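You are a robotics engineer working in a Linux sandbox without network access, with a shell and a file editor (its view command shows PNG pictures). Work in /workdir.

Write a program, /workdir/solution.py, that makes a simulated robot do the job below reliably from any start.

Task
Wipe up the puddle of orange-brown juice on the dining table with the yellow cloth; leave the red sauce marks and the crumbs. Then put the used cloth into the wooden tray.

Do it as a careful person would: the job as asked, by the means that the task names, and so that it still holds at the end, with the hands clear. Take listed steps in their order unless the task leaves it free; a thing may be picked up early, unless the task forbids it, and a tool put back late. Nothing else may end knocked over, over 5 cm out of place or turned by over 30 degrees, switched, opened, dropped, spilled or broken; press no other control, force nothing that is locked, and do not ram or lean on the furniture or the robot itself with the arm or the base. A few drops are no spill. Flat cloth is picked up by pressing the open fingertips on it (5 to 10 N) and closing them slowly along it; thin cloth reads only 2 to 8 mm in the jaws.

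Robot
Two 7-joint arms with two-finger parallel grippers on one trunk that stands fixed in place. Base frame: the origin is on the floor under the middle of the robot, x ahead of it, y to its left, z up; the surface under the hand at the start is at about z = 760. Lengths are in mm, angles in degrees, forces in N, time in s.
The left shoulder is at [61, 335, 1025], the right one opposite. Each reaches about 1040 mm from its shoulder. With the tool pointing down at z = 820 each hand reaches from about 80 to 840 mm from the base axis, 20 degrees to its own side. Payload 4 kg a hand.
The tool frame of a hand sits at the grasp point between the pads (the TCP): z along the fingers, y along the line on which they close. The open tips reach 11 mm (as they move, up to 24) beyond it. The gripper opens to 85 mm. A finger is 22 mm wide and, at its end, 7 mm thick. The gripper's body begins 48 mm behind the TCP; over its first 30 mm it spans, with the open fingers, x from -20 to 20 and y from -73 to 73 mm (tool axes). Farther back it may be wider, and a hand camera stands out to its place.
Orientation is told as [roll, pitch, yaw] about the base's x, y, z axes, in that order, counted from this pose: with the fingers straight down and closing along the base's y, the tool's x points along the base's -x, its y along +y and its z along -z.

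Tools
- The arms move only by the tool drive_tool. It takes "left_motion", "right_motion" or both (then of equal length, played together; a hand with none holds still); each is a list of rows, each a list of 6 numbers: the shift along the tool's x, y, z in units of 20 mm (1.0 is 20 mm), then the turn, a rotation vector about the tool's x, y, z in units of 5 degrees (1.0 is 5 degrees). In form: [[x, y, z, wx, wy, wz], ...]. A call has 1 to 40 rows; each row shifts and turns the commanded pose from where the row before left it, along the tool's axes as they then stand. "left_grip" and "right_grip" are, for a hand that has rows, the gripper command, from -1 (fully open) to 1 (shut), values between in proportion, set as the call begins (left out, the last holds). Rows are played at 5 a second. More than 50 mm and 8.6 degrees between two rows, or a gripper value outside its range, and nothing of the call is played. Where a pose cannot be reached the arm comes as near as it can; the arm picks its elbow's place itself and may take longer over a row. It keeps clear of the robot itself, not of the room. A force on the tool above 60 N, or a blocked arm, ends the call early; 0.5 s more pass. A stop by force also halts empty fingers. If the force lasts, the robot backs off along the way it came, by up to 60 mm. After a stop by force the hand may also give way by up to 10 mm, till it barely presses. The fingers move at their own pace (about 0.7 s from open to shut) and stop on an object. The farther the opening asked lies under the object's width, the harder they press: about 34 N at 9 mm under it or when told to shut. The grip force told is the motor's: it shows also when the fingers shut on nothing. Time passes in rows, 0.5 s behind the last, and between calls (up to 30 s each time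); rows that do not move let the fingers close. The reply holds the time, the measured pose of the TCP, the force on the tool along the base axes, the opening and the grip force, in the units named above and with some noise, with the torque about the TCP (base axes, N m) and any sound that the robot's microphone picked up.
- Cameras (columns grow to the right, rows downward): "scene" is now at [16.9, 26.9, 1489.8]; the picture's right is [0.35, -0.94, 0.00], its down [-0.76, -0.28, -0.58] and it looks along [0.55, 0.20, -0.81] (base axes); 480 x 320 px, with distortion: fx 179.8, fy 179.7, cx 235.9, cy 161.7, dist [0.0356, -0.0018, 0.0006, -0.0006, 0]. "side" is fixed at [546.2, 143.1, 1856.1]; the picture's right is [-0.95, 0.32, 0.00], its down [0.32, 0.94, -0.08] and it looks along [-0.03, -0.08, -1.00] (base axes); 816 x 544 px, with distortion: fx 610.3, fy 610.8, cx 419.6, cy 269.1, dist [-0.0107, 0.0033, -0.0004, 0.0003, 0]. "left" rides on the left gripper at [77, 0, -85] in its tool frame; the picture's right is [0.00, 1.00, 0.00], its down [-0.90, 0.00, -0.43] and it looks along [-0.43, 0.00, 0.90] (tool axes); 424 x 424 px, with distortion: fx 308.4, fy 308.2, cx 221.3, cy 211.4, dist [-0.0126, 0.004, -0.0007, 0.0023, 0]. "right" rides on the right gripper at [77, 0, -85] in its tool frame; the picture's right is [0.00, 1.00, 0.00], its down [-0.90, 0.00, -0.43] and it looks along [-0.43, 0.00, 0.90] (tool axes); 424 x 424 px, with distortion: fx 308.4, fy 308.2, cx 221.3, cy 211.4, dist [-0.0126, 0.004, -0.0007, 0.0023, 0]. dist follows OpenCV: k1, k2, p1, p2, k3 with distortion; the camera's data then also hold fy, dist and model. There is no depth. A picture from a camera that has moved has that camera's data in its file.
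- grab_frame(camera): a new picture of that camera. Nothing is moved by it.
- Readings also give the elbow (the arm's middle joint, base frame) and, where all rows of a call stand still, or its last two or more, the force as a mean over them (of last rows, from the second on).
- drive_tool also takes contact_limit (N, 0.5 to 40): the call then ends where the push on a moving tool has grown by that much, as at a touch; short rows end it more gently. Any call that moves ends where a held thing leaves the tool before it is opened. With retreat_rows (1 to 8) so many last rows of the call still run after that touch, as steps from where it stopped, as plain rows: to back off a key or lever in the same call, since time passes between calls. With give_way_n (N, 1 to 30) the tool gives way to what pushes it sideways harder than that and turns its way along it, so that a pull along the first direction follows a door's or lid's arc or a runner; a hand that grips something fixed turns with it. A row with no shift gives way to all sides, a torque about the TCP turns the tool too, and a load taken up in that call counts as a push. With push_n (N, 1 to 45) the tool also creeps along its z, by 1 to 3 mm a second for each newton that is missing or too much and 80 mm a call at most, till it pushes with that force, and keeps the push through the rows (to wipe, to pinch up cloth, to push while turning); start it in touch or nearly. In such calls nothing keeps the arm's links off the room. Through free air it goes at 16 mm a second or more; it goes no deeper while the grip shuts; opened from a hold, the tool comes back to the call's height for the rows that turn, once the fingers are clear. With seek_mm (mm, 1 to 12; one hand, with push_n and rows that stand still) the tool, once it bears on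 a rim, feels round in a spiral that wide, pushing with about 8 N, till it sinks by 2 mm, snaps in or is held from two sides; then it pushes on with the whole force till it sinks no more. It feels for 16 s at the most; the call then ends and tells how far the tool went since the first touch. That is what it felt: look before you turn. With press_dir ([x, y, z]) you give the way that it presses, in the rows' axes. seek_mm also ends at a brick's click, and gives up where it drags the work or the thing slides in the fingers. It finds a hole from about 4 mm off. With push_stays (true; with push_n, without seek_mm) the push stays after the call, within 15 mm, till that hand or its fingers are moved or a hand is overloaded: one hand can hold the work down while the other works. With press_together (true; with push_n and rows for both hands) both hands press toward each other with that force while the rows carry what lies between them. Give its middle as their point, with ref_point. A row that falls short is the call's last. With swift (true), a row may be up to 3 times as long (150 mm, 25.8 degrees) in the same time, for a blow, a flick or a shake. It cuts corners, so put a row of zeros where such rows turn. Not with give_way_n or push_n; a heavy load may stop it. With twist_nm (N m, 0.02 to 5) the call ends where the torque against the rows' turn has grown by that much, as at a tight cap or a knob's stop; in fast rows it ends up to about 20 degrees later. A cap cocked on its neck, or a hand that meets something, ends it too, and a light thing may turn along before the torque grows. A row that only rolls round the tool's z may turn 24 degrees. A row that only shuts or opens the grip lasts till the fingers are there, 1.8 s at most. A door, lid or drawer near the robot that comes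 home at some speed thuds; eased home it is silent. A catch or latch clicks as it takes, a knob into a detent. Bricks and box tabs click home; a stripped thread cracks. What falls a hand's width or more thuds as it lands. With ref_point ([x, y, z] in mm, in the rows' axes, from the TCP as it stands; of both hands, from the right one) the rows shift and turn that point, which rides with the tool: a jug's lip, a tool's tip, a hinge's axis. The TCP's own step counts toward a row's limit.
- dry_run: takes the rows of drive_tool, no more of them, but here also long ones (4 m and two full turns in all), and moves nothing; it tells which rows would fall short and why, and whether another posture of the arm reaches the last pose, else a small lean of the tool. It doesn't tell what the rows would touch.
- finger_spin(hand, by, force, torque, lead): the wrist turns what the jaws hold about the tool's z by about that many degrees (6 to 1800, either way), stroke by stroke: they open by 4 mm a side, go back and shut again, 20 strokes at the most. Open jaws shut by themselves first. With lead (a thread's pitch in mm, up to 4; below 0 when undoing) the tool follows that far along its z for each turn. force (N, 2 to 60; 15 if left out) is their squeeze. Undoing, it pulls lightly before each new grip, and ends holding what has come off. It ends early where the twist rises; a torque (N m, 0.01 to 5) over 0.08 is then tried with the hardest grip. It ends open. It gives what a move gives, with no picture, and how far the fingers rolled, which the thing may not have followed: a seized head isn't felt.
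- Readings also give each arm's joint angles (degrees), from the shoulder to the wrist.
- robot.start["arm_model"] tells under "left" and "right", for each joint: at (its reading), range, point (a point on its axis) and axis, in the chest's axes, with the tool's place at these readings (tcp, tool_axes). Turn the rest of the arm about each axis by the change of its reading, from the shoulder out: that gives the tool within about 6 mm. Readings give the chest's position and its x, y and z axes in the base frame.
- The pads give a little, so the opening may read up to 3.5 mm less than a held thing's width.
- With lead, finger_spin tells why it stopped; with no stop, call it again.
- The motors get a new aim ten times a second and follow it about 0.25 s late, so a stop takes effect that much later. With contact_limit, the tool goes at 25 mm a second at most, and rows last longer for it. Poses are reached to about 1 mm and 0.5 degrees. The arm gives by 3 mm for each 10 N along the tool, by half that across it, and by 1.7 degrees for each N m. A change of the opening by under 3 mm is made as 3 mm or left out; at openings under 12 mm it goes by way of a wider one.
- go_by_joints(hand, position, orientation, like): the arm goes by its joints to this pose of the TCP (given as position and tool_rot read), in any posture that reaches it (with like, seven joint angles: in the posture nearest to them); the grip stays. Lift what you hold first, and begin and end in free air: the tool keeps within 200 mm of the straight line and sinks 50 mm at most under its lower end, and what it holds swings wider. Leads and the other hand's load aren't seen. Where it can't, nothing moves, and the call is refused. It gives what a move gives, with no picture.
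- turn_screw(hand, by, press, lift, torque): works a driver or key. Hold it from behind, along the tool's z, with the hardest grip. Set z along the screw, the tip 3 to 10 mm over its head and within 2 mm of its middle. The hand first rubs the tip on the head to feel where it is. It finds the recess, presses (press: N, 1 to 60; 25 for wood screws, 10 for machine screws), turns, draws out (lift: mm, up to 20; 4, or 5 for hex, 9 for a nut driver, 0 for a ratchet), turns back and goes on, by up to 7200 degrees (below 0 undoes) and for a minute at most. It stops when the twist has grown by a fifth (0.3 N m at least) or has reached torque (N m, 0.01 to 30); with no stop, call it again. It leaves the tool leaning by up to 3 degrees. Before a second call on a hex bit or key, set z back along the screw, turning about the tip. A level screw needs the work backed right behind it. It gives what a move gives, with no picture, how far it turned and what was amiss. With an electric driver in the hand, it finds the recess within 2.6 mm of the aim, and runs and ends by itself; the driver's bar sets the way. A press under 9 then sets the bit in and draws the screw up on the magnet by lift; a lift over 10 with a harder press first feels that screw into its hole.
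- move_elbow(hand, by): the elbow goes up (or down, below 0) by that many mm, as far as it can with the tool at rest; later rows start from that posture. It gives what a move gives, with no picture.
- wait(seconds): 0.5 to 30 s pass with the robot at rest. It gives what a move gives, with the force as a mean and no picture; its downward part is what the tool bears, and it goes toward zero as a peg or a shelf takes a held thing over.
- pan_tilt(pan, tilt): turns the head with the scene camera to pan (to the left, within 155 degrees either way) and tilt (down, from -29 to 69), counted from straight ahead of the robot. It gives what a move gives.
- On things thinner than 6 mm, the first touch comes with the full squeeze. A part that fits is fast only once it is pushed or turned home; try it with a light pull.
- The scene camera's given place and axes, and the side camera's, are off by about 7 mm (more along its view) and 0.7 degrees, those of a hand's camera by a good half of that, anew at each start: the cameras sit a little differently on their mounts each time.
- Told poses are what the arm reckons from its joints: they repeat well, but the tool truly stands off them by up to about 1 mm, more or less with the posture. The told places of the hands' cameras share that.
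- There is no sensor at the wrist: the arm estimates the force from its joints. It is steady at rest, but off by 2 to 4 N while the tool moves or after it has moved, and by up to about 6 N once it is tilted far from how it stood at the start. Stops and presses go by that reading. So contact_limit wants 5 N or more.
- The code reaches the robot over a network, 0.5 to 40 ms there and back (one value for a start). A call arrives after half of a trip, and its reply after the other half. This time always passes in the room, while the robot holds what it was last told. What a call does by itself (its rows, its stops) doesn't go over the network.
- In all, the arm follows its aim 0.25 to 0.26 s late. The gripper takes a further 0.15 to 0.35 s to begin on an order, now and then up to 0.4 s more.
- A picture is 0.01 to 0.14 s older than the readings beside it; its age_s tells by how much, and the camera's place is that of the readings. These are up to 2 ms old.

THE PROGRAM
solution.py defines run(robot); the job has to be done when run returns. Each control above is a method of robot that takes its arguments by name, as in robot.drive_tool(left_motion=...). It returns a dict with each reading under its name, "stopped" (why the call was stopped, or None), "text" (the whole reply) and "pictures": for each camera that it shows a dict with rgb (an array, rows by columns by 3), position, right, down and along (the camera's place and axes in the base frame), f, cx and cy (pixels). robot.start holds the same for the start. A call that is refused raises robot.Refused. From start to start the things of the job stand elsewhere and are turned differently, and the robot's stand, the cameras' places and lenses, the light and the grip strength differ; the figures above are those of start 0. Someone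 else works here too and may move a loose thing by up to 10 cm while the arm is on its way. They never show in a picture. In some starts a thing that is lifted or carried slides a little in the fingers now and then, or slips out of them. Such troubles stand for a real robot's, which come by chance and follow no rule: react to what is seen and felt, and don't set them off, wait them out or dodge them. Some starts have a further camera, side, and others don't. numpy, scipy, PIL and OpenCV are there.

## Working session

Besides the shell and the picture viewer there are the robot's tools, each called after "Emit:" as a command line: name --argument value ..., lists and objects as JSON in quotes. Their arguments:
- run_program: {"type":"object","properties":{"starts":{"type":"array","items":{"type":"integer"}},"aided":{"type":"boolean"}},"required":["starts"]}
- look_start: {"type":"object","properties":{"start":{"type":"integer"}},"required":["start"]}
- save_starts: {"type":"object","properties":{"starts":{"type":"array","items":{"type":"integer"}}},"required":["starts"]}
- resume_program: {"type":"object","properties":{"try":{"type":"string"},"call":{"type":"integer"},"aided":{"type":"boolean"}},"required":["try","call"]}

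Start 0 reads:
t: 0.0
left_position: [449.7, 96.8, 1098.8]
left_tool_rot: [0.0, 0.0, 0.0]
left_contact_force: [0.0, 0.0, 0.0]
left_torque: [0.0, 0.0, 0.0]
left_width: 85.2
left_finger_force: 0.0
left_joint angles: [16.0, 21.1, -22.9, 72.4, 8.1, 88.0, 142.3]
left_elbow: [205.1, 295.1, 1418.0]
right_position: [469.7, -273.6, 1035.5]
right_tool_rot: [0.0, -0.1, 0.0]
right_contact_force: [0.0, 0.0, 0.0]
right_torque: [0.0, 0.0, 0.0]
right_width: 85.2
right_finger_force: 0.2
right_joint angles: [-37.5, 32.4, -74.1, 89.0, 31.4, 82.4, 141.5]
right_elbow: [229.1, -472.0, 1383.0]
chest position: [-0.1, -0.0, 1024.9]
chest axes: [[1.0, -0.0002, 0.0], [0.0002, 1.0, 0.0], [0.0, 0.0, 1.0]]
head pan, tilt: [20.2, 54.2]
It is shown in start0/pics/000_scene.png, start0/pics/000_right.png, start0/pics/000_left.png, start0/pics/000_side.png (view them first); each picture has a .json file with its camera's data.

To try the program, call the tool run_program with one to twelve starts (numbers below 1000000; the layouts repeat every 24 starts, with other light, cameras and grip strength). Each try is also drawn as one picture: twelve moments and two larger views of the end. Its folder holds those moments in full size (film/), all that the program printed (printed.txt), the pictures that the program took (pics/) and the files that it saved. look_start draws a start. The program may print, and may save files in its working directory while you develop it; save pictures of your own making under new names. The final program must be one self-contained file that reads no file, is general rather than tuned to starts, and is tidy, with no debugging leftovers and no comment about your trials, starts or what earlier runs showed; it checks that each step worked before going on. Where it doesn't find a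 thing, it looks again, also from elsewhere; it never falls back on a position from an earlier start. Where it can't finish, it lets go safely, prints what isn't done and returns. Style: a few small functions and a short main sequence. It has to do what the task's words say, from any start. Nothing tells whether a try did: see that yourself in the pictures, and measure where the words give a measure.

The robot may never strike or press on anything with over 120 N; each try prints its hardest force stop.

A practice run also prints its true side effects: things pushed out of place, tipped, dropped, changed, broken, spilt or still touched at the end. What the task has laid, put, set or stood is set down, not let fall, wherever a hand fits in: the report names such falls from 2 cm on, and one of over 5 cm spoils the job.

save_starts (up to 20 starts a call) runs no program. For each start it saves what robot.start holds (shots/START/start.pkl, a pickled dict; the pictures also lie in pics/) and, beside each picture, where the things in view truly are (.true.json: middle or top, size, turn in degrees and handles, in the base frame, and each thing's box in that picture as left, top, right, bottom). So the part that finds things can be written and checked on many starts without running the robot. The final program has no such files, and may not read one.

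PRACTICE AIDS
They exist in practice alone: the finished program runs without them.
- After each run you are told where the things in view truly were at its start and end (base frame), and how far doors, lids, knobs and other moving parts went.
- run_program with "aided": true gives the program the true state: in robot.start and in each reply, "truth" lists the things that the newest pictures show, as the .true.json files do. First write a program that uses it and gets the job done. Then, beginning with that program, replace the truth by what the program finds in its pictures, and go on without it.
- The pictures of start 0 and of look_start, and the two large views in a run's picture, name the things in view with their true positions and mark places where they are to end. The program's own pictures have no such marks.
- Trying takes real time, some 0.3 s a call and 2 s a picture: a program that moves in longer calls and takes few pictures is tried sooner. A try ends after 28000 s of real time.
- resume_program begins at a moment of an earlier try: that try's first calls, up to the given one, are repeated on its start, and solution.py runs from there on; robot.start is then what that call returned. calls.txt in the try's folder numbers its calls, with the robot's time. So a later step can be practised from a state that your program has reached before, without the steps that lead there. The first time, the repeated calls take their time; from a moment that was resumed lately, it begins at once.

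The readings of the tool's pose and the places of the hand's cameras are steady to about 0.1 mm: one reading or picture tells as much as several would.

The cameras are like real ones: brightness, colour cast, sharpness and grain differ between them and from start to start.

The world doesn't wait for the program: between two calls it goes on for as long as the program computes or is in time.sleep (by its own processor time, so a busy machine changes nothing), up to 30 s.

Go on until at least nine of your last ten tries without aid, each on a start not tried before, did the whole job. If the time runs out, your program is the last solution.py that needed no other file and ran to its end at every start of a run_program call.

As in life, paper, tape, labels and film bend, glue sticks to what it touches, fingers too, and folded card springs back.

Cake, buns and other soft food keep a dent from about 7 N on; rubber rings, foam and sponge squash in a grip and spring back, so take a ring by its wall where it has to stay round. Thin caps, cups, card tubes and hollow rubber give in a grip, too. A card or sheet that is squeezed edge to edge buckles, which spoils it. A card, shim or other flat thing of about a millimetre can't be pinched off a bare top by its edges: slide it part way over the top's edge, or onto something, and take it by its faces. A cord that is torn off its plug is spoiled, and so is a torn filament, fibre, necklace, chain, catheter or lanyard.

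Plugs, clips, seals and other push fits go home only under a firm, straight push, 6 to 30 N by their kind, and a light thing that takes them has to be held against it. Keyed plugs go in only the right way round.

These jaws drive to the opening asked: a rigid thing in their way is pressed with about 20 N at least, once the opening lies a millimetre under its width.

```bash
cd /workdir && ls -laR . | head -50 && cat start0/pics/*.json && nproc && free -g && python3 -c "import cv2, scipy, numpy; print(cv2.__version__, scipy.__version__, numpy.__version__)"
```

```text
.:
total 16
drwxr-xr-x  4 agent agent 4096 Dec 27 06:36 .
drwxr-xr-x 22 root  root  4096 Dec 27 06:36 ..
drwxr-xr-x  2 agent agent 4096 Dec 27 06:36 pics
drwxr-xr-x  3 agent agent 4096 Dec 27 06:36 start0

./pics:
total 8
drwxr-xr-x 2 agent agent 4096 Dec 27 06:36 .
drwxr-xr-x 4 agent agent 4096 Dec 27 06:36 ..

./start0:
total 12
drwxr-xr-x 3 agent agent 4096 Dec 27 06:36 .
drwxr-xr-x 4 agent agent 4096 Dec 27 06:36 ..
drwxr-xr-x 2 agent agent 4096 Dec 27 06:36 pics

./start0/pics:
total 1296
drwxr-xr-x 2 agent agent   4096 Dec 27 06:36 .
drwxr-xr-x 3 agent agent   4096 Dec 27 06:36 ..
-rw-r--r-- 1 agent agent    268 Jan  1  1970 000_left.json
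-rw-r--r-- 1 agent agent 236181 Jan  1  1970 000_left.png
-rw-r--r-- 1 agent agent    273 Jan  1  1970 000_right.json
-rw-r--r-- 1 agent agent 255335 Jan  1  1970 000_right.png
-rw-r--r-- 1 agent agent    271 Jan  1  1970 000_scene.json
-rw-r--r-- 1 agent agent 237457 Jan  1  1970 000_scene.png
-rw-r--r-- 1 agent agent    271 Jan  1  1970 000_side.json
-rw-r--r-- 1 agent agent 568985 Jan  1  1970 000_side.png
{"position": [372.6, 97.2, 1184.0], "right": [0.0006, 1.0, -0.0011], "down": [0.9025, 0.0, 0.4309], "along": [0.4309, -0.0013, -0.9025], "f": 308.4, "cx": 221.3, "cy": 211.4, "fy": 308.2, "dist": [-0.0126, 0.004, -0.0007, 0.0023, 0], "model": "radial", "age_s": 0.049}{"position": [393.1, -273.4, 1120.6], "right": [0.0006, 1.0, -0.0005], "down": [0.9019, -0.0004, 0.4317], "along": [0.4317, -0.0007, -0.9019], "f": 308.4, "cx": 221.3, "cy": 211.4, "fy": 308.2, "dist": [-0.0126, 0.004, -0.0007, 0.0023, 0], "model": "radial", "age_s": 0.03}{"position": [16.9, 26.9, 1489.8], "right": [0.3459, -0.9383, 0.0], "down": [-0.761, -0.2805, -0.585], "along": [0.5489, 0.2023, -0.8111], "f": 179.8, "cx": 235.9, "cy": 161.7, "fy": 179.7, "dist": [0.0356, -0.0018, 0.0006, -0.0006, 0], "model": "radial", "age_s": 0.026}{"position": [546.2, 143.1, 1856.1], "right": [-0.9474, 0.3201, 0.0], "down": [0.319, 0.944, -0.084], "along": [-0.0269, -0.0796, -0.9965], "f": 610.3, "cx": 419.6, "cy": 269.1, "fy": 610.8, "dist": [-0.0107, 0.0033, -0.0004, 0.0003, 0], "model": "radial", "age_s": 0.09}2
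               total        used        free      shared  buff/cache   available
Mem:               3           0           3           0           0           3
Swap:              0           0           0
4.12.0 1.16.1 2.3.5
```

View /workdir/start0/pics/000_scene.png

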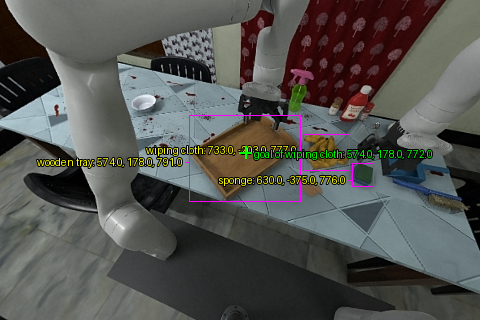

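View /workdir/start0/pics/000_side.png

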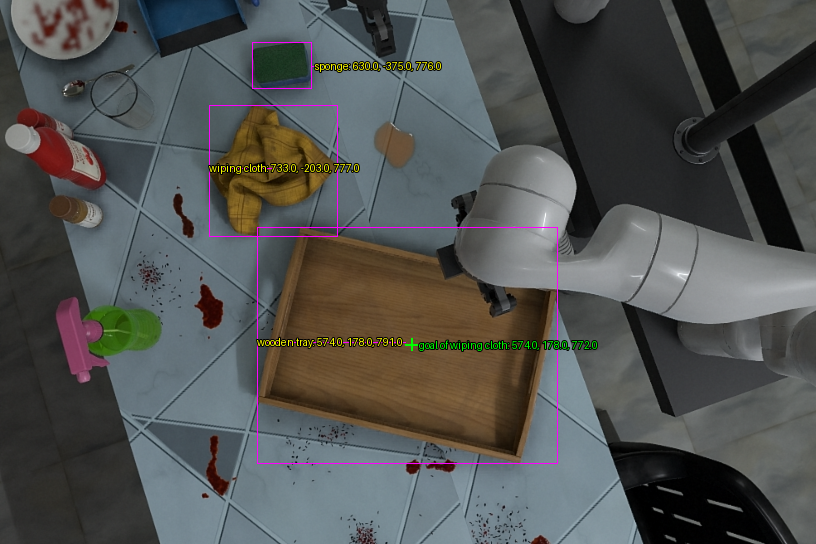

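View /workdir/start0/pics/000_left.png

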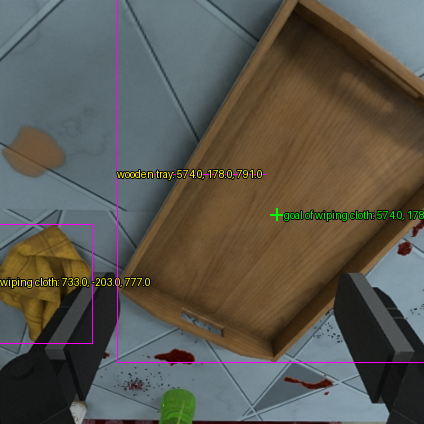

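View /workdir/start0/pics/000_right.png

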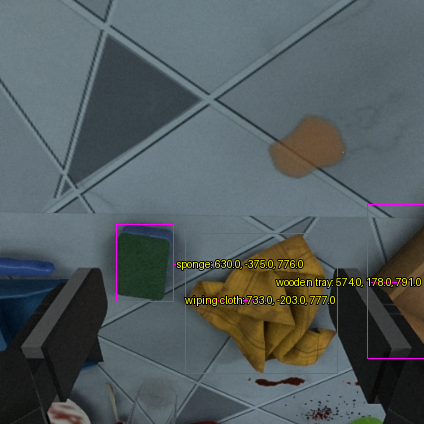

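Emit:
save_starts --starts '[0,1,2,3,4,5,6,7,8,9,10,11,12,13,14,15,16,17,18,19]'

```text
shots/0: start.pkl, pics/000_scene.true.json, pics/000_right.true.json, pics/000_left.true.json, pics/000_side.true.json
shots/1: start.pkl, pics/000_scene.true.json, pics/000_right.true.json, pics/000_left.true.json, pics/000_side.true.json
shots/2: start.pkl, pics/000_scene.true.json, pics/000_right.true.json, pics/000_left.true.json, pics/000_side.true.json
shots/3: start.pkl, pics/000_scene.true.json, pics/000_right.true.json, pics/000_left.true.json, pics/000_side.true.json
shots/4: start.pkl, pics/000_scene.true.json, pics/000_right.true.json, pics/000_left.true.json, pics/000_side.true.json
shots/5: start.pkl, pics/000_scene.true.json, pics/000_right.true.json, pics/000_left.true.json, pics/000_side.true.json
shots/6: start.pkl, pics/000_scene.true.json, pics/000_right.true.json, pics/000_left.true.json, pics/000_side.true.json
shots/7: start.pkl, pics/000_scene.true.json, pics/000_right.true.json, pics/000_left.true.json, pics/000_side.true.json
shots/8: start.pkl, pics/000_scene.true.json, pics/000_right.true.json, pics/000_left.true.json, pics/000_side.true.json
shots/9: start.pkl, pics/000_scene.true.json, pics/000_right.true.json, pics/000_left.true.json, pics/000_side.true.json
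shots/10: start.pkl, pics/000_scene.true.json, pics/000_right.true.json, pics/000_left.true.json, pics/000_side.true.json
shots/11: start.pkl, pics/000_scene.true.json, pics/000_right.true.json, pics/000_left.true.json, pics/000_side.true.json
shots/12: start.pkl, pics/000_scene.true.json, pics/000_right.true.json, pics/000_left.true.json, pics/000_side.true.json
shots/13: start.pkl, pics/000_scene.true.json, pics/000_right.true.json, pics/000_left.true.json, pics/000_side.true.json
shots/14: start.pkl, pics/000_scene.true.json, pics/000_right.true.json, pics/000_left.true.json, pics/000_side.true.json
shots/15: start.pkl, pics/000_scene.true.json, pics/000_right.true.json, pics/000_left.true.json, pics/000_side.true.json
shots/16: start.pkl, pics/000_scene.true.json, pics/000_right.true.json, pics/000_left.true.json, pics/000_side.true.json
shots/17: start.pkl, pics/000_scene.true.json, pics/000_right.true.json, pics/000_left.true.json, pics/000_side.true.json
shots/18: start.pkl, pics/000_scene.true.json, pics/000_right.true.json, pics/000_left.true.json, pics/000_side.true.json
shots/19: start.pkl, pics/000_scene.true.json, pics/000_right.true.json, pics/000_left.true.json, pics/000_side.true.json
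```

```bash
cd /workdir && ls shots/0 shots/0/pics && cat shots/0/pics/*.true.json && python3 -c "
import pickle
d=pickle.load(open('shots/0/start.pkl','rb'))
for k,v in d.items():
    if k=='pictures':
        for c,p in v.items():
            print(c,{a:(b if a!='rgb' else b.shape) for a,b in p.items()})
    else: print(k,repr(v))
"
```

```text
shots/0:
pics
start.pkl

shots/0/pics:
000_left.json
000_left.png
000_left.true.json
000_right.json
000_right.png
000_right.true.json
000_scene.json
000_scene.png
000_scene.true.json
000_side.json
000_side.png
000_side.true.json
{"time_s": 0.0, "things": [{"name": "wiping cloth", "centre": [733.0, -203.0, 777.0], "corners": [[818.0, -226.0, 766.0], [769.0, -92.0, 761.0], [593.0, -168.0, 761.0], [706.0, -325.0, 766.0]], "top_z": 821.0, "own_corners": [[769.0, -92.0, 761.0], [811.0, -215.0, 761.0], [695.0, -304.0, 761.0], [593.0, -168.0, 761.0]], "lies_open": 0.3, "box": [-2, 224, 92, 343]}, {"name": "wooden tray", "centre": [574.0, 178.0, 791.0], "size": [460.0, 310.0, 62.0], "yaw": 148.0, "tilt": 0, "foot_top_z": [760.0, 822.0], "handles": [[765.0, 59.0, 816.0], [383.0, 297.0, 816.0]], "box": [117, -13, 446, 362]}, {"name": "sponge", "centre": [630.0, -375.0, 776.0], "corners": [[679.0, -353.0, 763.0], [591.0, -338.0, 763.0], [581.0, -397.0, 777.0], [669.0, -412.0, 789.0]], "top_z": 792.0}]}{"time_s": 0.0, "things": [{"name": "wiping cloth", "centre": [733.0, -203.0, 777.0], "corners": [[818.0, -226.0, 766.0], [769.0, -92.0, 761.0], [593.0, -168.0, 761.0], [706.0, -325.0, 766.0]], "top_z": 821.0, "own_corners": [[769.0, -92.0, 761.0], [811.0, -215.0, 761.0], [695.0, -304.0, 761.0], [593.0, -168.0, 761.0]], "lies_open": 0.3, "box": [185, 233, 337, 373]}, {"name": "wooden tray", "centre": [574.0, 178.0, 791.0], "size": [460.0, 310.0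, 62.0], "yaw": 148.0, "tilt": 0, "foot_top_z": [760.0, 822.0], "handles": [[765.0, 59.0, 816.0], [383.0, 297.0, 816.0]], "box": [367, 204, 447, 358]}, {"name": "sponge", "centre": [630.0, -375.0, 776.0], "corners": [[679.0, -353.0, 763.0], [591.0, -338.0, 763.0], [581.0, -397.0, 777.0], [669.0, -412.0, 789.0]], "top_z": 792.0, "box": [116, 224, 173, 301]}]}{"time_s": 0.0, "things": [{"name": "wiping cloth", "centre": [733.0, -203.0, 777.0], "corners": [[818.0, -226.0, 766.0], [769.0, -92.0, 761.0], [593.0, -168.0, 761.0], [706.0, -325.0, 766.0]], "top_z": 821.0, "own_corners": [[769.0, -92.0, 761.0], [811.0, -215.0, 761.0], [695.0, -304.0, 761.0], [593.0, -168.0, 761.0]], "lies_open": 0.3, "box": [303, 134, 349, 170]}, {"name": "wooden tray", "centre": [574.0, 178.0, 791.0], "size": [460.0, 310.0, 62.0], "yaw": 148.0, "tilt": 0, "foot_top_z": [760.0, 822.0], "handles": [[765.0, 59.0, 816.0], [383.0, 297.0, 816.0]], "box": [189, 115, 300, 201]}, {"name": "sponge", "centre": [630.0, -375.0, 776.0], "corners": [[679.0, -353.0, 763.0], [591.0, -338.0, 763.0], [581.0, -397.0, 777.0], [669.0, -412.0, 789.0]], "top_z": 792.0, "box": [352, 163, 373, 186]}]}{"time_s": 0.0, "things": [{"name": "wiping cloth", "centre": [733.0, -203.0, 777.0], "corners": [[818.0, -226.0, 766.0], [769.0, -92.0, 761.0], [593.0, -168.0, 761.0], [706.0, -325.0, 766.0]], "top_z": 821.0, "own_corners": [[769.0, -92.0, 761.0], [811.0, -215.0, 761.0], [695.0, -304.0, 761.0], [593.0, -168.0, 761.0]], "lies_open": 0.3, "box": [209, 105, 337, 236]}, {"name": "wooden tray", "centre": [574.0, 178.0, 791.0], "size": [460.0, 310.0, 62.0], "yaw": 148.0, "tilt": 0, "foot_top_z": [760.0, 822.0], "handles": [[765.0, 59.0, 816.0], [383.0, 297.0, 816.0]], "box": [257, 227, 557, 463]}, {"name": "sponge", "centre": [630.0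, -375.0, 776.0], "corners": [[679.0, -353.0, 763.0], [591.0, -338.0, 763.0], [581.0, -397.0, 777.0], [669.0, -412.0, 789.0]], "top_z": 792.0, "box": [252, 42, 311, 88]}]}stopped None
text 't: 0.0\nleft_position: [449.7, 96.8, 1098.8]\nleft_tool_rot: [0.0, 0.0, 0.0]\nleft_contact_force: [0.0, 0.0, 0.0]\nleft_torque: [0.0, 0.0, 0.0]\nleft_width: 85.2\nleft_finger_force: 0.0\nleft_joint angles: [16.0, 21.1, -22.9, 72.4, 8.1, 88.0, 142.3]\nleft_elbow: [205.1, 295.1, 1418.0]\nright_position: [469.7, -273.6, 1035.5]\nright_tool_rot: [0.0, -0.1, 0.0]\nright_contact_force: [0.0, 0.0, 0.0]\nright_torque: [0.0, 0.0, 0.0]\nright_width: 85.2\nright_finger_force: 0.2\nright_joint angles: [-37.5, 32.4, -74.1, 89.0, 31.4, 82.4, 141.5]\nright_elbow: [229.1, -472.0, 1383.0]\nchest position: [-0.1, -0.0, 1024.9]\nchest axes: [[1.0, -0.0002, 0.0], [0.0002, 1.0, 0.0], [0.0, 0.0, 1.0]]\nhead pan, tilt: [20.2, 54.2]'
t 0.0
left_position [449.7, 96.8, 1098.8]
left_tool_rot [0.0, 0.0, 0.0]
left_contact_force [0.0, 0.0, 0.0]
left_torque [0.0, 0.0, 0.0]
left_width 85.2
left_finger_force 0.0
left_joint angles [16.0, 21.1, -22.9, 72.4, 8.1, 88.0, 142.3]
left_elbow [205.1, 295.1, 1418.0]
right_position [469.7, -273.6, 1035.5]
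right_tool_rot [0.0, -0.1, 0.0]
right_contact_force [0.0, 0.0, 0.0]
right_torque [0.0, 0.0, 0.0]
right_width 85.2
right_finger_force 0.2
right_joint angles [-37.5, 32.4, -74.1, 89.0, 31.4, 82.4, 141.5]
right_elbow [229.1, -472.0, 1383.0]
chest position [-0.1, -0.0, 1024.9]
chest axes [[1.0, -0.0002, 0.0], [0.0002, 1.0, 0.0], [0.0, 0.0, 1.0]]
head pan, tilt [20.2, 54.2]
scene {'position': array([  16.9,   26.9, 1489.8]), 'right': array([ 0.3459, -0.9383,  0.    ]), 'down': array([-0.761 , -0.2805, -0.585 ]), 'along': array([ 0.5489,  0.2023, -0.8111]), 'f': 179.8, 'cx': 235.9, 'cy': 161.7, 'fy': 179.7, 'dist': array([ 0.0356, -0.0018,  0.0006, -0.0006,  0.    ]), 'model': 'radial', 'age_s': 0.026, 'rgb': (320, 480, 3)}
right {'position': array([ 393.1, -273.4, 1120.6]), 'right': array([ 6.e-04,  1.e+00, -5.e-04]), 'down': array([ 9.019e-01, -4.000e-04,  4.317e-01]), 'along': array([ 4.317e-01, -7.000e-04, -9.019e-01]), 'f': 308.4, 'cx': 221.3, 'cy': 211.4, 'fy': 308.2, 'dist': array([-0.0126,  0.004 , -0.0007,  0.0023,  0.    ]), 'model': 'radial', 'age_s': 0.03, 'rgb': (424, 424, 3)}
left {'position': array([ 372.6,   97.2, 1184. ]), 'right': array([ 6.0e-04,  1.0e+00, -1.1e-03]), 'down': array([0.9025, 0.    , 0.4309]), 'along': array([ 0.4309, -0.0013, -0.9025]), 'f': 308.4, 'cx': 221.3, 'cy': 211.4, 'fy': 308.2, 'dist': array([-0.0126,  0.004 , -0.0007,  0.0023,  0.    ]), 'model': 'radial', 'age_s': 0.049, 'rgb': (424, 424, 3)}
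side {'position': array([ 546.2,  143.1, 1856.1]), 'right': array([-0.9474,  0.3201,  0.    ]), 'down': array([ 0.319,  0.944, -0.084]), 'along': array([-0.0269, -0.0796, -0.9965]), 'f': 610.3, 'cx': 419.6, 'cy': 269.1, 'fy': 610.8, 'dist': array([-0.0107,  0.0033, -0.0004,  0.0003,  0.    ]), 'model': 'radial', 'age_s': 0.09, 'rgb': (544, 816, 3)}
arm_model {'left': {'at': [15.95, 21.1, -22.92, 72.41, 8.05, 88.01, 142.26], 'range': [[-175.0, 175.0], [-126.0, 126.0], [-175.0, 175.0], [2.0, 145.0], [-175.0, 175.0], [-117.0, 117.0], [-175.0, 175.0]], 'point': [[60.0, 330.0, -128.4], [61.5, 335.2, 0.0], [136.1, 320.5, 196.3], [205.0, 294.7, 393.4], [365.9, 162.1, 387.2], [449.5, 97.1, 383.6], [449.4, 96.9, 216.1]], 'axis': [[0.0, 0.0, -1.0], [0.2748, 0.9615, 0.0], [0.3462, -0.0989, 0.9329], [0.6024, 0.7858, -0.1402], [0.7902, -0.6119, -0.0342], [0.6123, 0.7906, -0.0002], [0.0003, -0.0005, -1.0]], 'slides': [False, False, False, False, False, False, False], 'tcp': [449.5, 96.8, 74.1], 'tool_axes': [[-1.0, 0.0003, -0.0003], [0.0003, 1.0, -0.0005], [0.0003, -0.0005, -1.0]]}, 'right': {'at': [-37.49, 32.45, -74.15, 89.03, 31.41, 82.35, 141.45], 'range': [[-175.0, 175.0], [-126.0, 126.0], [-175.0, 175.0], [2.0, 145.0], [-175.0, 175.0], [-117.0, 117.0], [-175.0, 175.0]], 'point': [[60.0, -330.0, -128.4], [56.7, -334.3, 0.0], [142.4, -408.0, 177.5], [228.9, -472.2, 358.4], [387.5, -339.0, 334.1], [469.6, -273.5, 320.1], [469.6, -273.3, 152.6]], 'axis': [[0.0, 0.0, 1.0], [0.6087, 0.7934, 0.0], [-0.4257, 0.3266, -0.8439], [-0.4778, 0.7109, 0.5161], [-0.7755, -0.6173, 0.1322], [-0.6228, 0.7824, -0.0006], [-0.001, -0.0001, 1.0]], 'slides': [False, False, False, False, False, False, False], 'tcp': [469.8, -273.3, 10.6], 'tool_axes': [[-1.0, 0.0005, -0.001], [0.0005, 1.0, 0.0001], [0.001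, 0.0001, -1.0]]}}
```

Emit:
save_starts --starts '[20,21,22,23,24,25,26,27,28,29,30,31,32,33,34,35,36,37,38,39]'

```text
shots/20: start.pkl, pics/000_scene.true.json, pics/000_right.true.json, pics/000_left.true.json, pics/000_side.true.json
shots/21: start.pkl, pics/000_scene.true.json, pics/000_right.true.json, pics/000_left.true.json, pics/000_side.true.json
shots/22: start.pkl, pics/000_scene.true.json, pics/000_right.true.json, pics/000_left.true.json, pics/000_side.true.json
shots/23: start.pkl, pics/000_scene.true.json, pics/000_right.true.json, pics/000_left.true.json, pics/000_side.true.json
shots/24: start.pkl, pics/000_scene.true.json, pics/000_right.true.json, pics/000_left.true.json, pics/000_side.true.json
shots/25: start.pkl, pics/000_scene.true.json, pics/000_right.true.json, pics/000_left.true.json, pics/000_side.true.json
shots/26: start.pkl, pics/000_scene.true.json, pics/000_right.true.json, pics/000_left.true.json, pics/000_side.true.json
shots/27: start.pkl, pics/000_scene.true.json, pics/000_right.true.json, pics/000_left.true.json, pics/000_side.true.json
shots/28: start.pkl, pics/000_scene.true.json, pics/000_right.true.json, pics/000_left.true.json, pics/000_side.true.json
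shots/29: start.pkl, pics/000_scene.true.json, pics/000_right.true.json, pics/000_left.true.json, pics/000_side.true.json
shots/30: start.pkl, pics/000_scene.true.json, pics/000_right.true.json, pics/000_left.true.json, pics/000_side.true.json
shots/31: start.pkl, pics/000_scene.true.json, pics/000_right.true.json, pics/000_left.true.json, pics/000_side.true.json
shots/32: start.pkl, pics/000_scene.true.json, pics/000_right.true.json, pics/000_left.true.json, pics/000_side.true.json
shots/33: start.pkl, pics/000_scene.true.json, pics/000_right.true.json, pics/000_left.true.json, pics/000_side.true.json
shots/34: start.pkl, pics/000_scene.true.json, pics/000_right.true.json, pics/000_left.true.json, pics/000_side.true.json
shots/35: start.pkl, pics/000_scene.true.json, pics/000_right.true.json, pics/000_left.true.json, pics/000_side.true.json
shots/36: start.pkl, pics/000_scene.true.json, pics/000_right.true.json, pics/000_left.true.json, pics/000_side.true.json
shots/37: start.pkl, pics/000_scene.true.json, pics/000_right.true.json, pics/000_left.true.json, pics/000_side.true.json
shots/38: start.pkl, pics/000_scene.true.json, pics/000_right.true.json, pics/000_left.true.json, pics/000_side.true.json
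shots/39: start.pkl, pics/000_scene.true.json, pics/000_right.true.json, pics/000_left.true.json, pics/000_side.true.json
```

```bash
cd /workdir && mkdir -p dev && cat > dev/mont.py <<'EOF'
import pickle, sys, numpy as np, cv2, json
def load(s): return pickle.load(open(f'/workdir/shots/{s}/start.pkl','rb'))
def row(s):
    d=load(s); ims=[]
    for c in ['scene','side','left','right']:
        if c in d['pictures']:
            im=d['pictures'][c]['rgb']; h=360
            im=cv2.resize(im,(int(im.shape[1]*h/im.shape[0]),h),interpolation=cv2.INTER_AREA)
        else: im=np.zeros((360,540,3),np.uint8)
        ims.append(im)
    r=np.hstack(ims).copy(); cv2.putText(r,str(s),(5,25),0,0.9,(255,255,0),2)
    return r
if __name__=='__main__':
    ss=[int(a) for a in sys.argv[2:]]
    rows=[row(s) for s in ss]; w=max(r.shape[1] for r in rows)
    rows=[np.pad(r,((0,0),(0,w-r.shape[1]),(0,0))) for r in rows]
    cv2.imwrite(sys.argv[1],np.vstack(rows)[...,::-1])
EOF
for i in 0 1 2 3 4 5; do python3 dev/mont.py dev/m$i.png $(seq $((i*4)) $((i*4+3))); done
python3 - <<'EOF'
import pickle, json, glob
for s in range(40):
    d=pickle.load(open(f'/workdir/shots/{s}/start.pkl','rb'))
    th={}
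    for f in glob.glob(f'/workdir/shots/{s}/pics/*.true.json'):
        for t in json.load(open(f))['things']: th[t['name']]=t
    c=th.get('wiping cloth',{}); t=th.get('wooden tray',{})
    print(s, list(d['pictures']), d['left_position'], d['right_position'], d['head pan, tilt'], '\n    cloth',c.get('centre'),c.get('top_z'),c.get('lies_open'),'tray',t.get('centre'),t.get('size'),t.get('yaw'),t.get('foot_top_z'),[ (k,v['centre']) for k,v in th.items() if k not in('wiping cloth','wooden tray')])
EOF
```

```text
0 ['scene', 'right', 'left', 'side'] [449.7, 96.8, 1098.8] [469.7, -273.6, 1035.5] [20.2, 54.2] 
    cloth [733.0, -203.0, 777.0] 821.0 0.3 tray [574.0, 178.0, 791.0] [460.0, 310.0, 62.0] 148.0 [760.0, 822.0] [('sponge', [630.0, -375.0, 776.0])]
1 ['scene', 'right', 'left', 'side'] [444.3, 118.6, 1122.4] [410.9, -206.7, 1113.7] [-1.8, 44.6] 
    cloth [783.0, -253.0, 777.0] 821.0 0.3 tray [697.0, 181.0, 791.0] [460.0, 310.0, 62.0] -175.0 [760.0, 822.0] []
2 ['scene', 'right', 'left', 'side'] [511.9, 182.5, 1041.6] [504.2, -203.4, 1035.2] [14.8, 52.2] 
    cloth [783.0, -153.0, 777.0] 821.0 0.3 tray [717.0, 278.0, 791.0] [460.0, 310.0, 62.0] -58.0 [760.0, 822.0] [('sponge', [680.0, -325.0, 776.0])]
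3 ['scene', 'right', 'left', 'side'] [441.9, 128.5, 1104.1] [403.6, -221.4, 1117.9] [1.9, 49.1] 
    cloth [833.0, -203.0, 777.0] 821.0 0.3 tray [778.0, 289.0, 791.0] [460.0, 310.0, 62.0] 2.0 [760.0, 822.0] []
4 ['scene', 'right', 'left', 'side'] [445.0, 115.3, 1035.9] [440.3, -318.7, 1121.2] [2.6, 51.2] 
    cloth [733.0, -253.0, 777.0] 821.0 0.3 tray [624.0, 138.0, 791.0] [460.0, 310.0, 62.0] 139.0 [760.0, 822.0] [('sponge', [630.0, -425.0, 776.0])]
5 ['scene', 'right', 'left', 'side'] [447.0, 107.6, 1130.6] [478.7, -257.8, 1086.3] [0.3, 48.6] 
    cloth [733.0, -253.0, 777.0] 821.0 0.3 tray [600.0, 169.0, 791.0] [460.0, 310.0, 62.0] 145.0 [760.0, 822.0] [('sponge', [630.0, -425.0, 776.0])]
6 ['scene', 'right', 'left', 'side'] [500.5, 212.4, 1055.1] [388.2, -246.4, 1134.5] [18.1, 55.5] 
    cloth [733.0, -203.0, 777.0] 821.0 0.3 tray [594.0, 217.0, 791.0] [460.0, 310.0, 62.0] 92.0 [760.0, 822.0] []
7 ['scene', 'right', 'left', 'side'] [428.3, 167.0, 1080.1] [400.6, -225.6, 1130.6] [-13.8, 44.9] 
    cloth [783.0, -203.0, 777.0] 821.0 0.3 tray [707.0, 129.0, 791.0] [460.0, 310.0, 62.0] -178.0 [760.0, 822.0] []
8 ['scene', 'right', 'left', 'side'] [429.1, 163.9, 1129.7] [469.7, -273.8, 1067.4] [3.0, 56.3] 
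    cloth [733.0, -203.0, 777.0] 821.0 0.3 tray [668.0, 230.0, 791.0] [460.0, 310.0, 62.0] 135.0 [760.0, 822.0] [('sponge', [630.0, -375.0, 776.0])]
9 ['scene', 'right', 'left', 'side'] [447.2, 106.4, 1127.1] [464.1, -282.0, 1044.9] [-2.5, 58.9] 
    cloth [733.0, -253.0, 777.0] 821.0 0.3 tray [687.0, 160.0, 791.0] [460.0, 310.0, 62.0] 79.0 [760.0, 822.0] [('sponge', [630.0, -425.0, 776.0])]
10 ['scene', 'right', 'left', 'side'] [423.4, 178.3, 1105.6] [399.4, -226.7, 1100.6] [19.1, 57.0] 
    cloth [783.0, -153.0, 777.0] 821.0 0.3 tray [610.0, 232.0, 791.0] [460.0, 310.0, 62.0] 106.0 [760.0, 822.0] [('sponge', [680.0, -325.0, 776.0])]
11 ['scene', 'right', 'left', 'side'] [423.6, 180.0, 1118.6] [423.6, -178.7, 1138.5] [16.3, 48.2] 
    cloth [733.0, -153.0, 777.0] 821.0 0.3 tray [769.0, 294.0, 791.0] [460.0, 310.0, 62.0] 100.0 [760.0, 822.0] [('sponge', [630.0, -325.0, 776.0])]
12 ['scene', 'right', 'left', 'side'] [438.4, 139.0, 1069.3] [446.2, -308.8, 1087.6] [-4.5, 58.3] 
    cloth [783.0, -253.0, 777.0] 821.0 0.3 tray [742.0, 99.0, 791.0] [460.0, 310.0, 62.0] -167.0 [760.0, 822.0] [('sponge', [680.0, -425.0, 776.0])]
13 ['scene', 'right', 'left', 'side'] [448.1, 104.6, 1084.0] [415.1, -198.2, 1127.1] [9.1, 52.1] 
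    cloth [783.0, -203.0, 777.0] 821.0 0.3 tray [710.0, 193.0, 791.0] [460.0, 310.0, 62.0] -2.0 [760.0, 822.0] []
14 ['scene', 'right', 'left', 'side'] [440.5, 130.5, 1057.1] [484.5, -245.8, 1037.4] [-3.6, 49.7] 
    cloth [733.0, -203.0, 777.0] 821.0 0.3 tray [594.0, 185.0, 791.0] [460.0, 310.0, 62.0] -110.0 [760.0, 822.0] [('sponge', [630.0, -375.0, 776.0])]
15 ['scene', 'right', 'left', 'side'] [425.3, 175.2, 1094.2] [457.4, -293.9, 1082.9] [11.8, 47.8] 
    cloth [733.0, -203.0, 777.0] 821.0 0.3 tray [678.0, 229.0, 791.0] [460.0, 310.0, 62.0] -166.0 [760.0, 822.0] [('sponge', [630.0, -375.0, 776.0])]
16 ['scene', 'right', 'left', 'side'] [447.1, 105.1, 1127.0] [484.5, -246.4, 1049.8] [15.4, 50.0] 
    cloth [783.0, -203.0, 777.0] 821.0 0.3 tray [708.0, 100.0, 791.0] [460.0, 310.0, 62.0] 9.0 [760.0, 822.0] [('sponge', [680.0, -375.0, 776.0])]
17 ['scene', 'right', 'left', 'side'] [450.0, 94.7, 1111.6] [443.0, -313.6, 1076.4] [16.3, 52.1] 
    cloth [733.0, -253.0, 777.0] 821.0 0.3 tray [602.0, 252.0, 791.0] [460.0, 310.0, 62.0] -178.0 [760.0, 822.0] [('sponge', [630.0, -425.0, 776.0])]
18 ['scene', 'right', 'left', 'side'] [435.0, 149.9, 1109.7] [386.1, -251.2, 1133.8] [14.5, 56.8] 
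    cloth [833.0, -203.0, 777.0] 821.0 0.3 tray [687.0, 177.0, 791.0] [460.0, 310.0, 62.0] -105.0 [760.0, 822.0] []
19 ['scene', 'right', 'left', 'side'] [440.5, 132.9, 1067.5] [399.2, -227.7, 1108.3] [11.2, 49.5] 
    cloth [783.0, -153.0, 777.0] 821.0 0.3 tray [607.0, 197.0, 791.0] [460.0, 310.0, 62.0] -180.0 [760.0, 822.0] [('sponge', [680.0, -325.0, 776.0])]
20 ['scene', 'right', 'left', 'side'] [442.1, 126.8, 1121.2] [427.5, -169.7, 1097.7] [12.4, 56.0] 
    cloth [733.0, -203.0, 777.0] 821.0 0.3 tray [574.0, 237.0, 791.0] [460.0, 310.0, 62.0] -20.0 [760.0, 822.0] [('sponge', [630.0, -375.0, 776.0])]
21 ['scene', 'right', 'left', 'side'] [453.5, 73.9, 1088.0] [482.2, -251.3, 1081.5] [1.5, 48.1] 
    cloth [733.0, -253.0, 777.0] 821.0 0.3 tray [627.0, 218.0, 791.0] [460.0, 310.0, 62.0] -20.0 [760.0, 822.0] [('sponge', [630.0, -425.0, 776.0])]
22 ['scene', 'right', 'left', 'side'] [435.0, 149.4, 1127.2] [429.3, -165.4, 1063.2] [5.5, 57.5] 
    cloth [733.0, -153.0, 777.0] 821.0 0.3 tray [637.0, 249.0, 791.0] [460.0, 310.0, 62.0] -131.0 [760.0, 822.0] [('sponge', [630.0, -325.0, 776.0])]
23 ['scene', 'right', 'left', 'side'] [435.6, 147.1, 1059.2] [483.9, -247.3, 1054.8] [-0.3, 57.1] 
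    cloth [833.0, -203.0, 777.0] 821.0 0.3 tray [669.0, 174.0, 791.0] [460.0, 310.0, 62.0] 77.0 [760.0, 822.0] [('sponge', [730.0, -375.0, 776.0])]
24 ['scene', 'right', 'left', 'side'] [434.7, 149.0, 1120.2] [415.4, -197.4, 1085.3] [7.0, 59.7] 
    cloth [733.0, -203.0, 777.0] 821.0 0.3 tray [574.0, 178.0, 791.0] [460.0, 310.0, 62.0] 148.0 [760.0, 822.0] [('sponge', [630.0, -375.0, 776.0])]
25 ['scene', 'right', 'left', 'side'] [451.3, 88.8, 1099.3] [472.4, -268.7, 1079.8] [9.0, 41.5] 
    cloth [783.0, -253.0, 777.0] 821.0 0.3 tray [697.0, 181.0, 791.0] [460.0, 310.0, 62.0] -175.0 [760.0, 822.0] [('sponge', [680.0, -425.0, 776.0])]
26 ['scene', 'right', 'left', 'side'] [432.2, 157.2, 1113.7] [411.4, -205.7, 1120.2] [3.4, 48.8] 
    cloth [783.0, -153.0, 777.0] 821.0 0.3 tray [717.0, 278.0, 791.0] [460.0, 310.0, 62.0] -58.0 [760.0, 822.0] []
27 ['scene', 'right', 'left', 'side'] [492.2, 229.4, 1059.0] [433.1, -154.7, 1097.4] [11.5, 50.1] 
    cloth [833.0, -203.0, 777.0] 821.0 0.3 tray [778.0, 289.0, 791.0] [460.0, 310.0, 62.0] 2.0 [760.0, 822.0] []
28 ['scene', 'right', 'left', 'side'] [441.8, 128.2, 1111.1] [505.9, -348.6, 1050.9] [0.8, 46.6] 
    cloth [733.0, -253.0, 777.0] 821.0 0.3 tray [624.0, 138.0, 791.0] [460.0, 310.0, 62.0] 139.0 [760.0, 822.0] [('sponge', [630.0, -425.0, 776.0])]
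29 ['scene', 'right', 'left', 'side'] [449.7, 96.6, 1078.3] [428.4, -335.0, 1135.3] [5.7, 54.1] 
    cloth [733.0, -253.0, 777.0] 821.0 0.3 tray [600.0, 169.0, 791.0] [460.0, 310.0, 62.0] 145.0 [760.0, 822.0] [('sponge', [630.0, -425.0, 776.0])]
30 ['scene', 'right', 'left', 'side'] [442.6, 123.8, 1103.0] [421.6, -185.6, 1131.4] [5.4, 48.2] 
    cloth [733.0, -203.0, 777.0] 821.0 0.3 tray [594.0, 217.0, 791.0] [460.0, 310.0, 62.0] 92.0 [760.0, 822.0] []
31 ['scene', 'right', 'left', 'side'] [438.7, 138.2, 1088.1] [487.4, -241.1, 1063.0] [-4.9, 43.3] 
    cloth [783.0, -203.0, 777.0] 821.0 0.3 tray [707.0, 129.0, 791.0] [460.0, 310.0, 62.0] -178.0 [760.0, 822.0] [('sponge', [680.0, -375.0, 776.0])]
32 ['scene', 'right', 'left', 'side'] [421.0, 185.0, 1112.3] [501.4, -210.6, 1043.5] [17.2, 60.3] 
    cloth [733.0, -203.0, 777.0] 821.0 0.3 tray [668.0, 230.0, 791.0] [460.0, 310.0, 62.0] 135.0 [760.0, 822.0] [('sponge', [630.0, -375.0, 776.0])]
33 ['scene', 'right', 'left', 'side'] [452.4, 80.9, 1120.5] [450.4, -304.1, 1107.3] [-8.5, 45.1] 
    cloth [733.0, -253.0, 777.0] 821.0 0.3 tray [687.0, 160.0, 791.0] [460.0, 310.0, 62.0] 79.0 [760.0, 822.0] [('sponge', [630.0, -425.0, 776.0])]
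34 ['scene', 'right', 'left', 'side'] [431.6, 157.2, 1128.4] [433.2, -155.2, 1090.2] [10.9, 56.7] 
    cloth [783.0, -153.0, 777.0] 821.0 0.3 tray [610.0, 232.0, 791.0] [460.0, 310.0, 62.0] 106.0 [760.0, 822.0] [('sponge', [680.0, -325.0, 776.0])]
35 ['scene', 'right', 'left', 'side'] [416.4, 195.6, 1133.9] [412.0, -204.2, 1113.4] [8.8, 44.4] 
    cloth [733.0, -153.0, 777.0] 821.0 0.3 tray [769.0, 294.0, 791.0] [460.0, 310.0, 62.0] 100.0 [760.0, 822.0] [('sponge', [630.0, -325.0, 776.0])]
36 ['scene', 'right', 'left', 'side'] [455.5, 59.3, 1142.4] [450.2, -304.1, 1111.9] [-1.0, 47.2] 
    cloth [783.0, -253.0, 777.0] 821.0 0.3 tray [742.0, 99.0, 791.0] [460.0, 310.0, 62.0] -167.0 [760.0, 822.0] [('sponge', [680.0, -425.0, 776.0])]
37 ['scene', 'right', 'left', 'side'] [440.6, 130.0, 1042.8] [420.9, -185.2, 1083.7] [15.0, 58.9] 
    cloth [783.0, -203.0, 777.0] 821.0 0.3 tray [710.0, 193.0, 791.0] [460.0, 310.0, 62.0] -2.0 [760.0, 822.0] [('sponge', [680.0, -375.0, 776.0])]
38 ['scene', 'right', 'left', 'side'] [430.8, 161.7, 1141.2] [457.6, -293.6, 1041.9] [20.7, 43.5] 
    cloth [733.0, -203.0, 777.0] 821.0 0.3 tray [594.0, 185.0, 791.0] [460.0, 310.0, 62.0] -110.0 [760.0, 822.0] [('sponge', [630.0, -375.0, 776.0])]
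39 ['scene', 'right', 'left', 'side'] [443.3, 122.0, 1053.0] [473.4, -266.8, 1085.9] [10.4, 45.2] 
    cloth [733.0, -203.0, 777.0] 821.0 0.3 tray [678.0, 229.0, 791.0] [460.0, 310.0, 62.0] -166.0 [760.0, 822.0] [('sponge', [630.0, -375.0, 776.0])]
```

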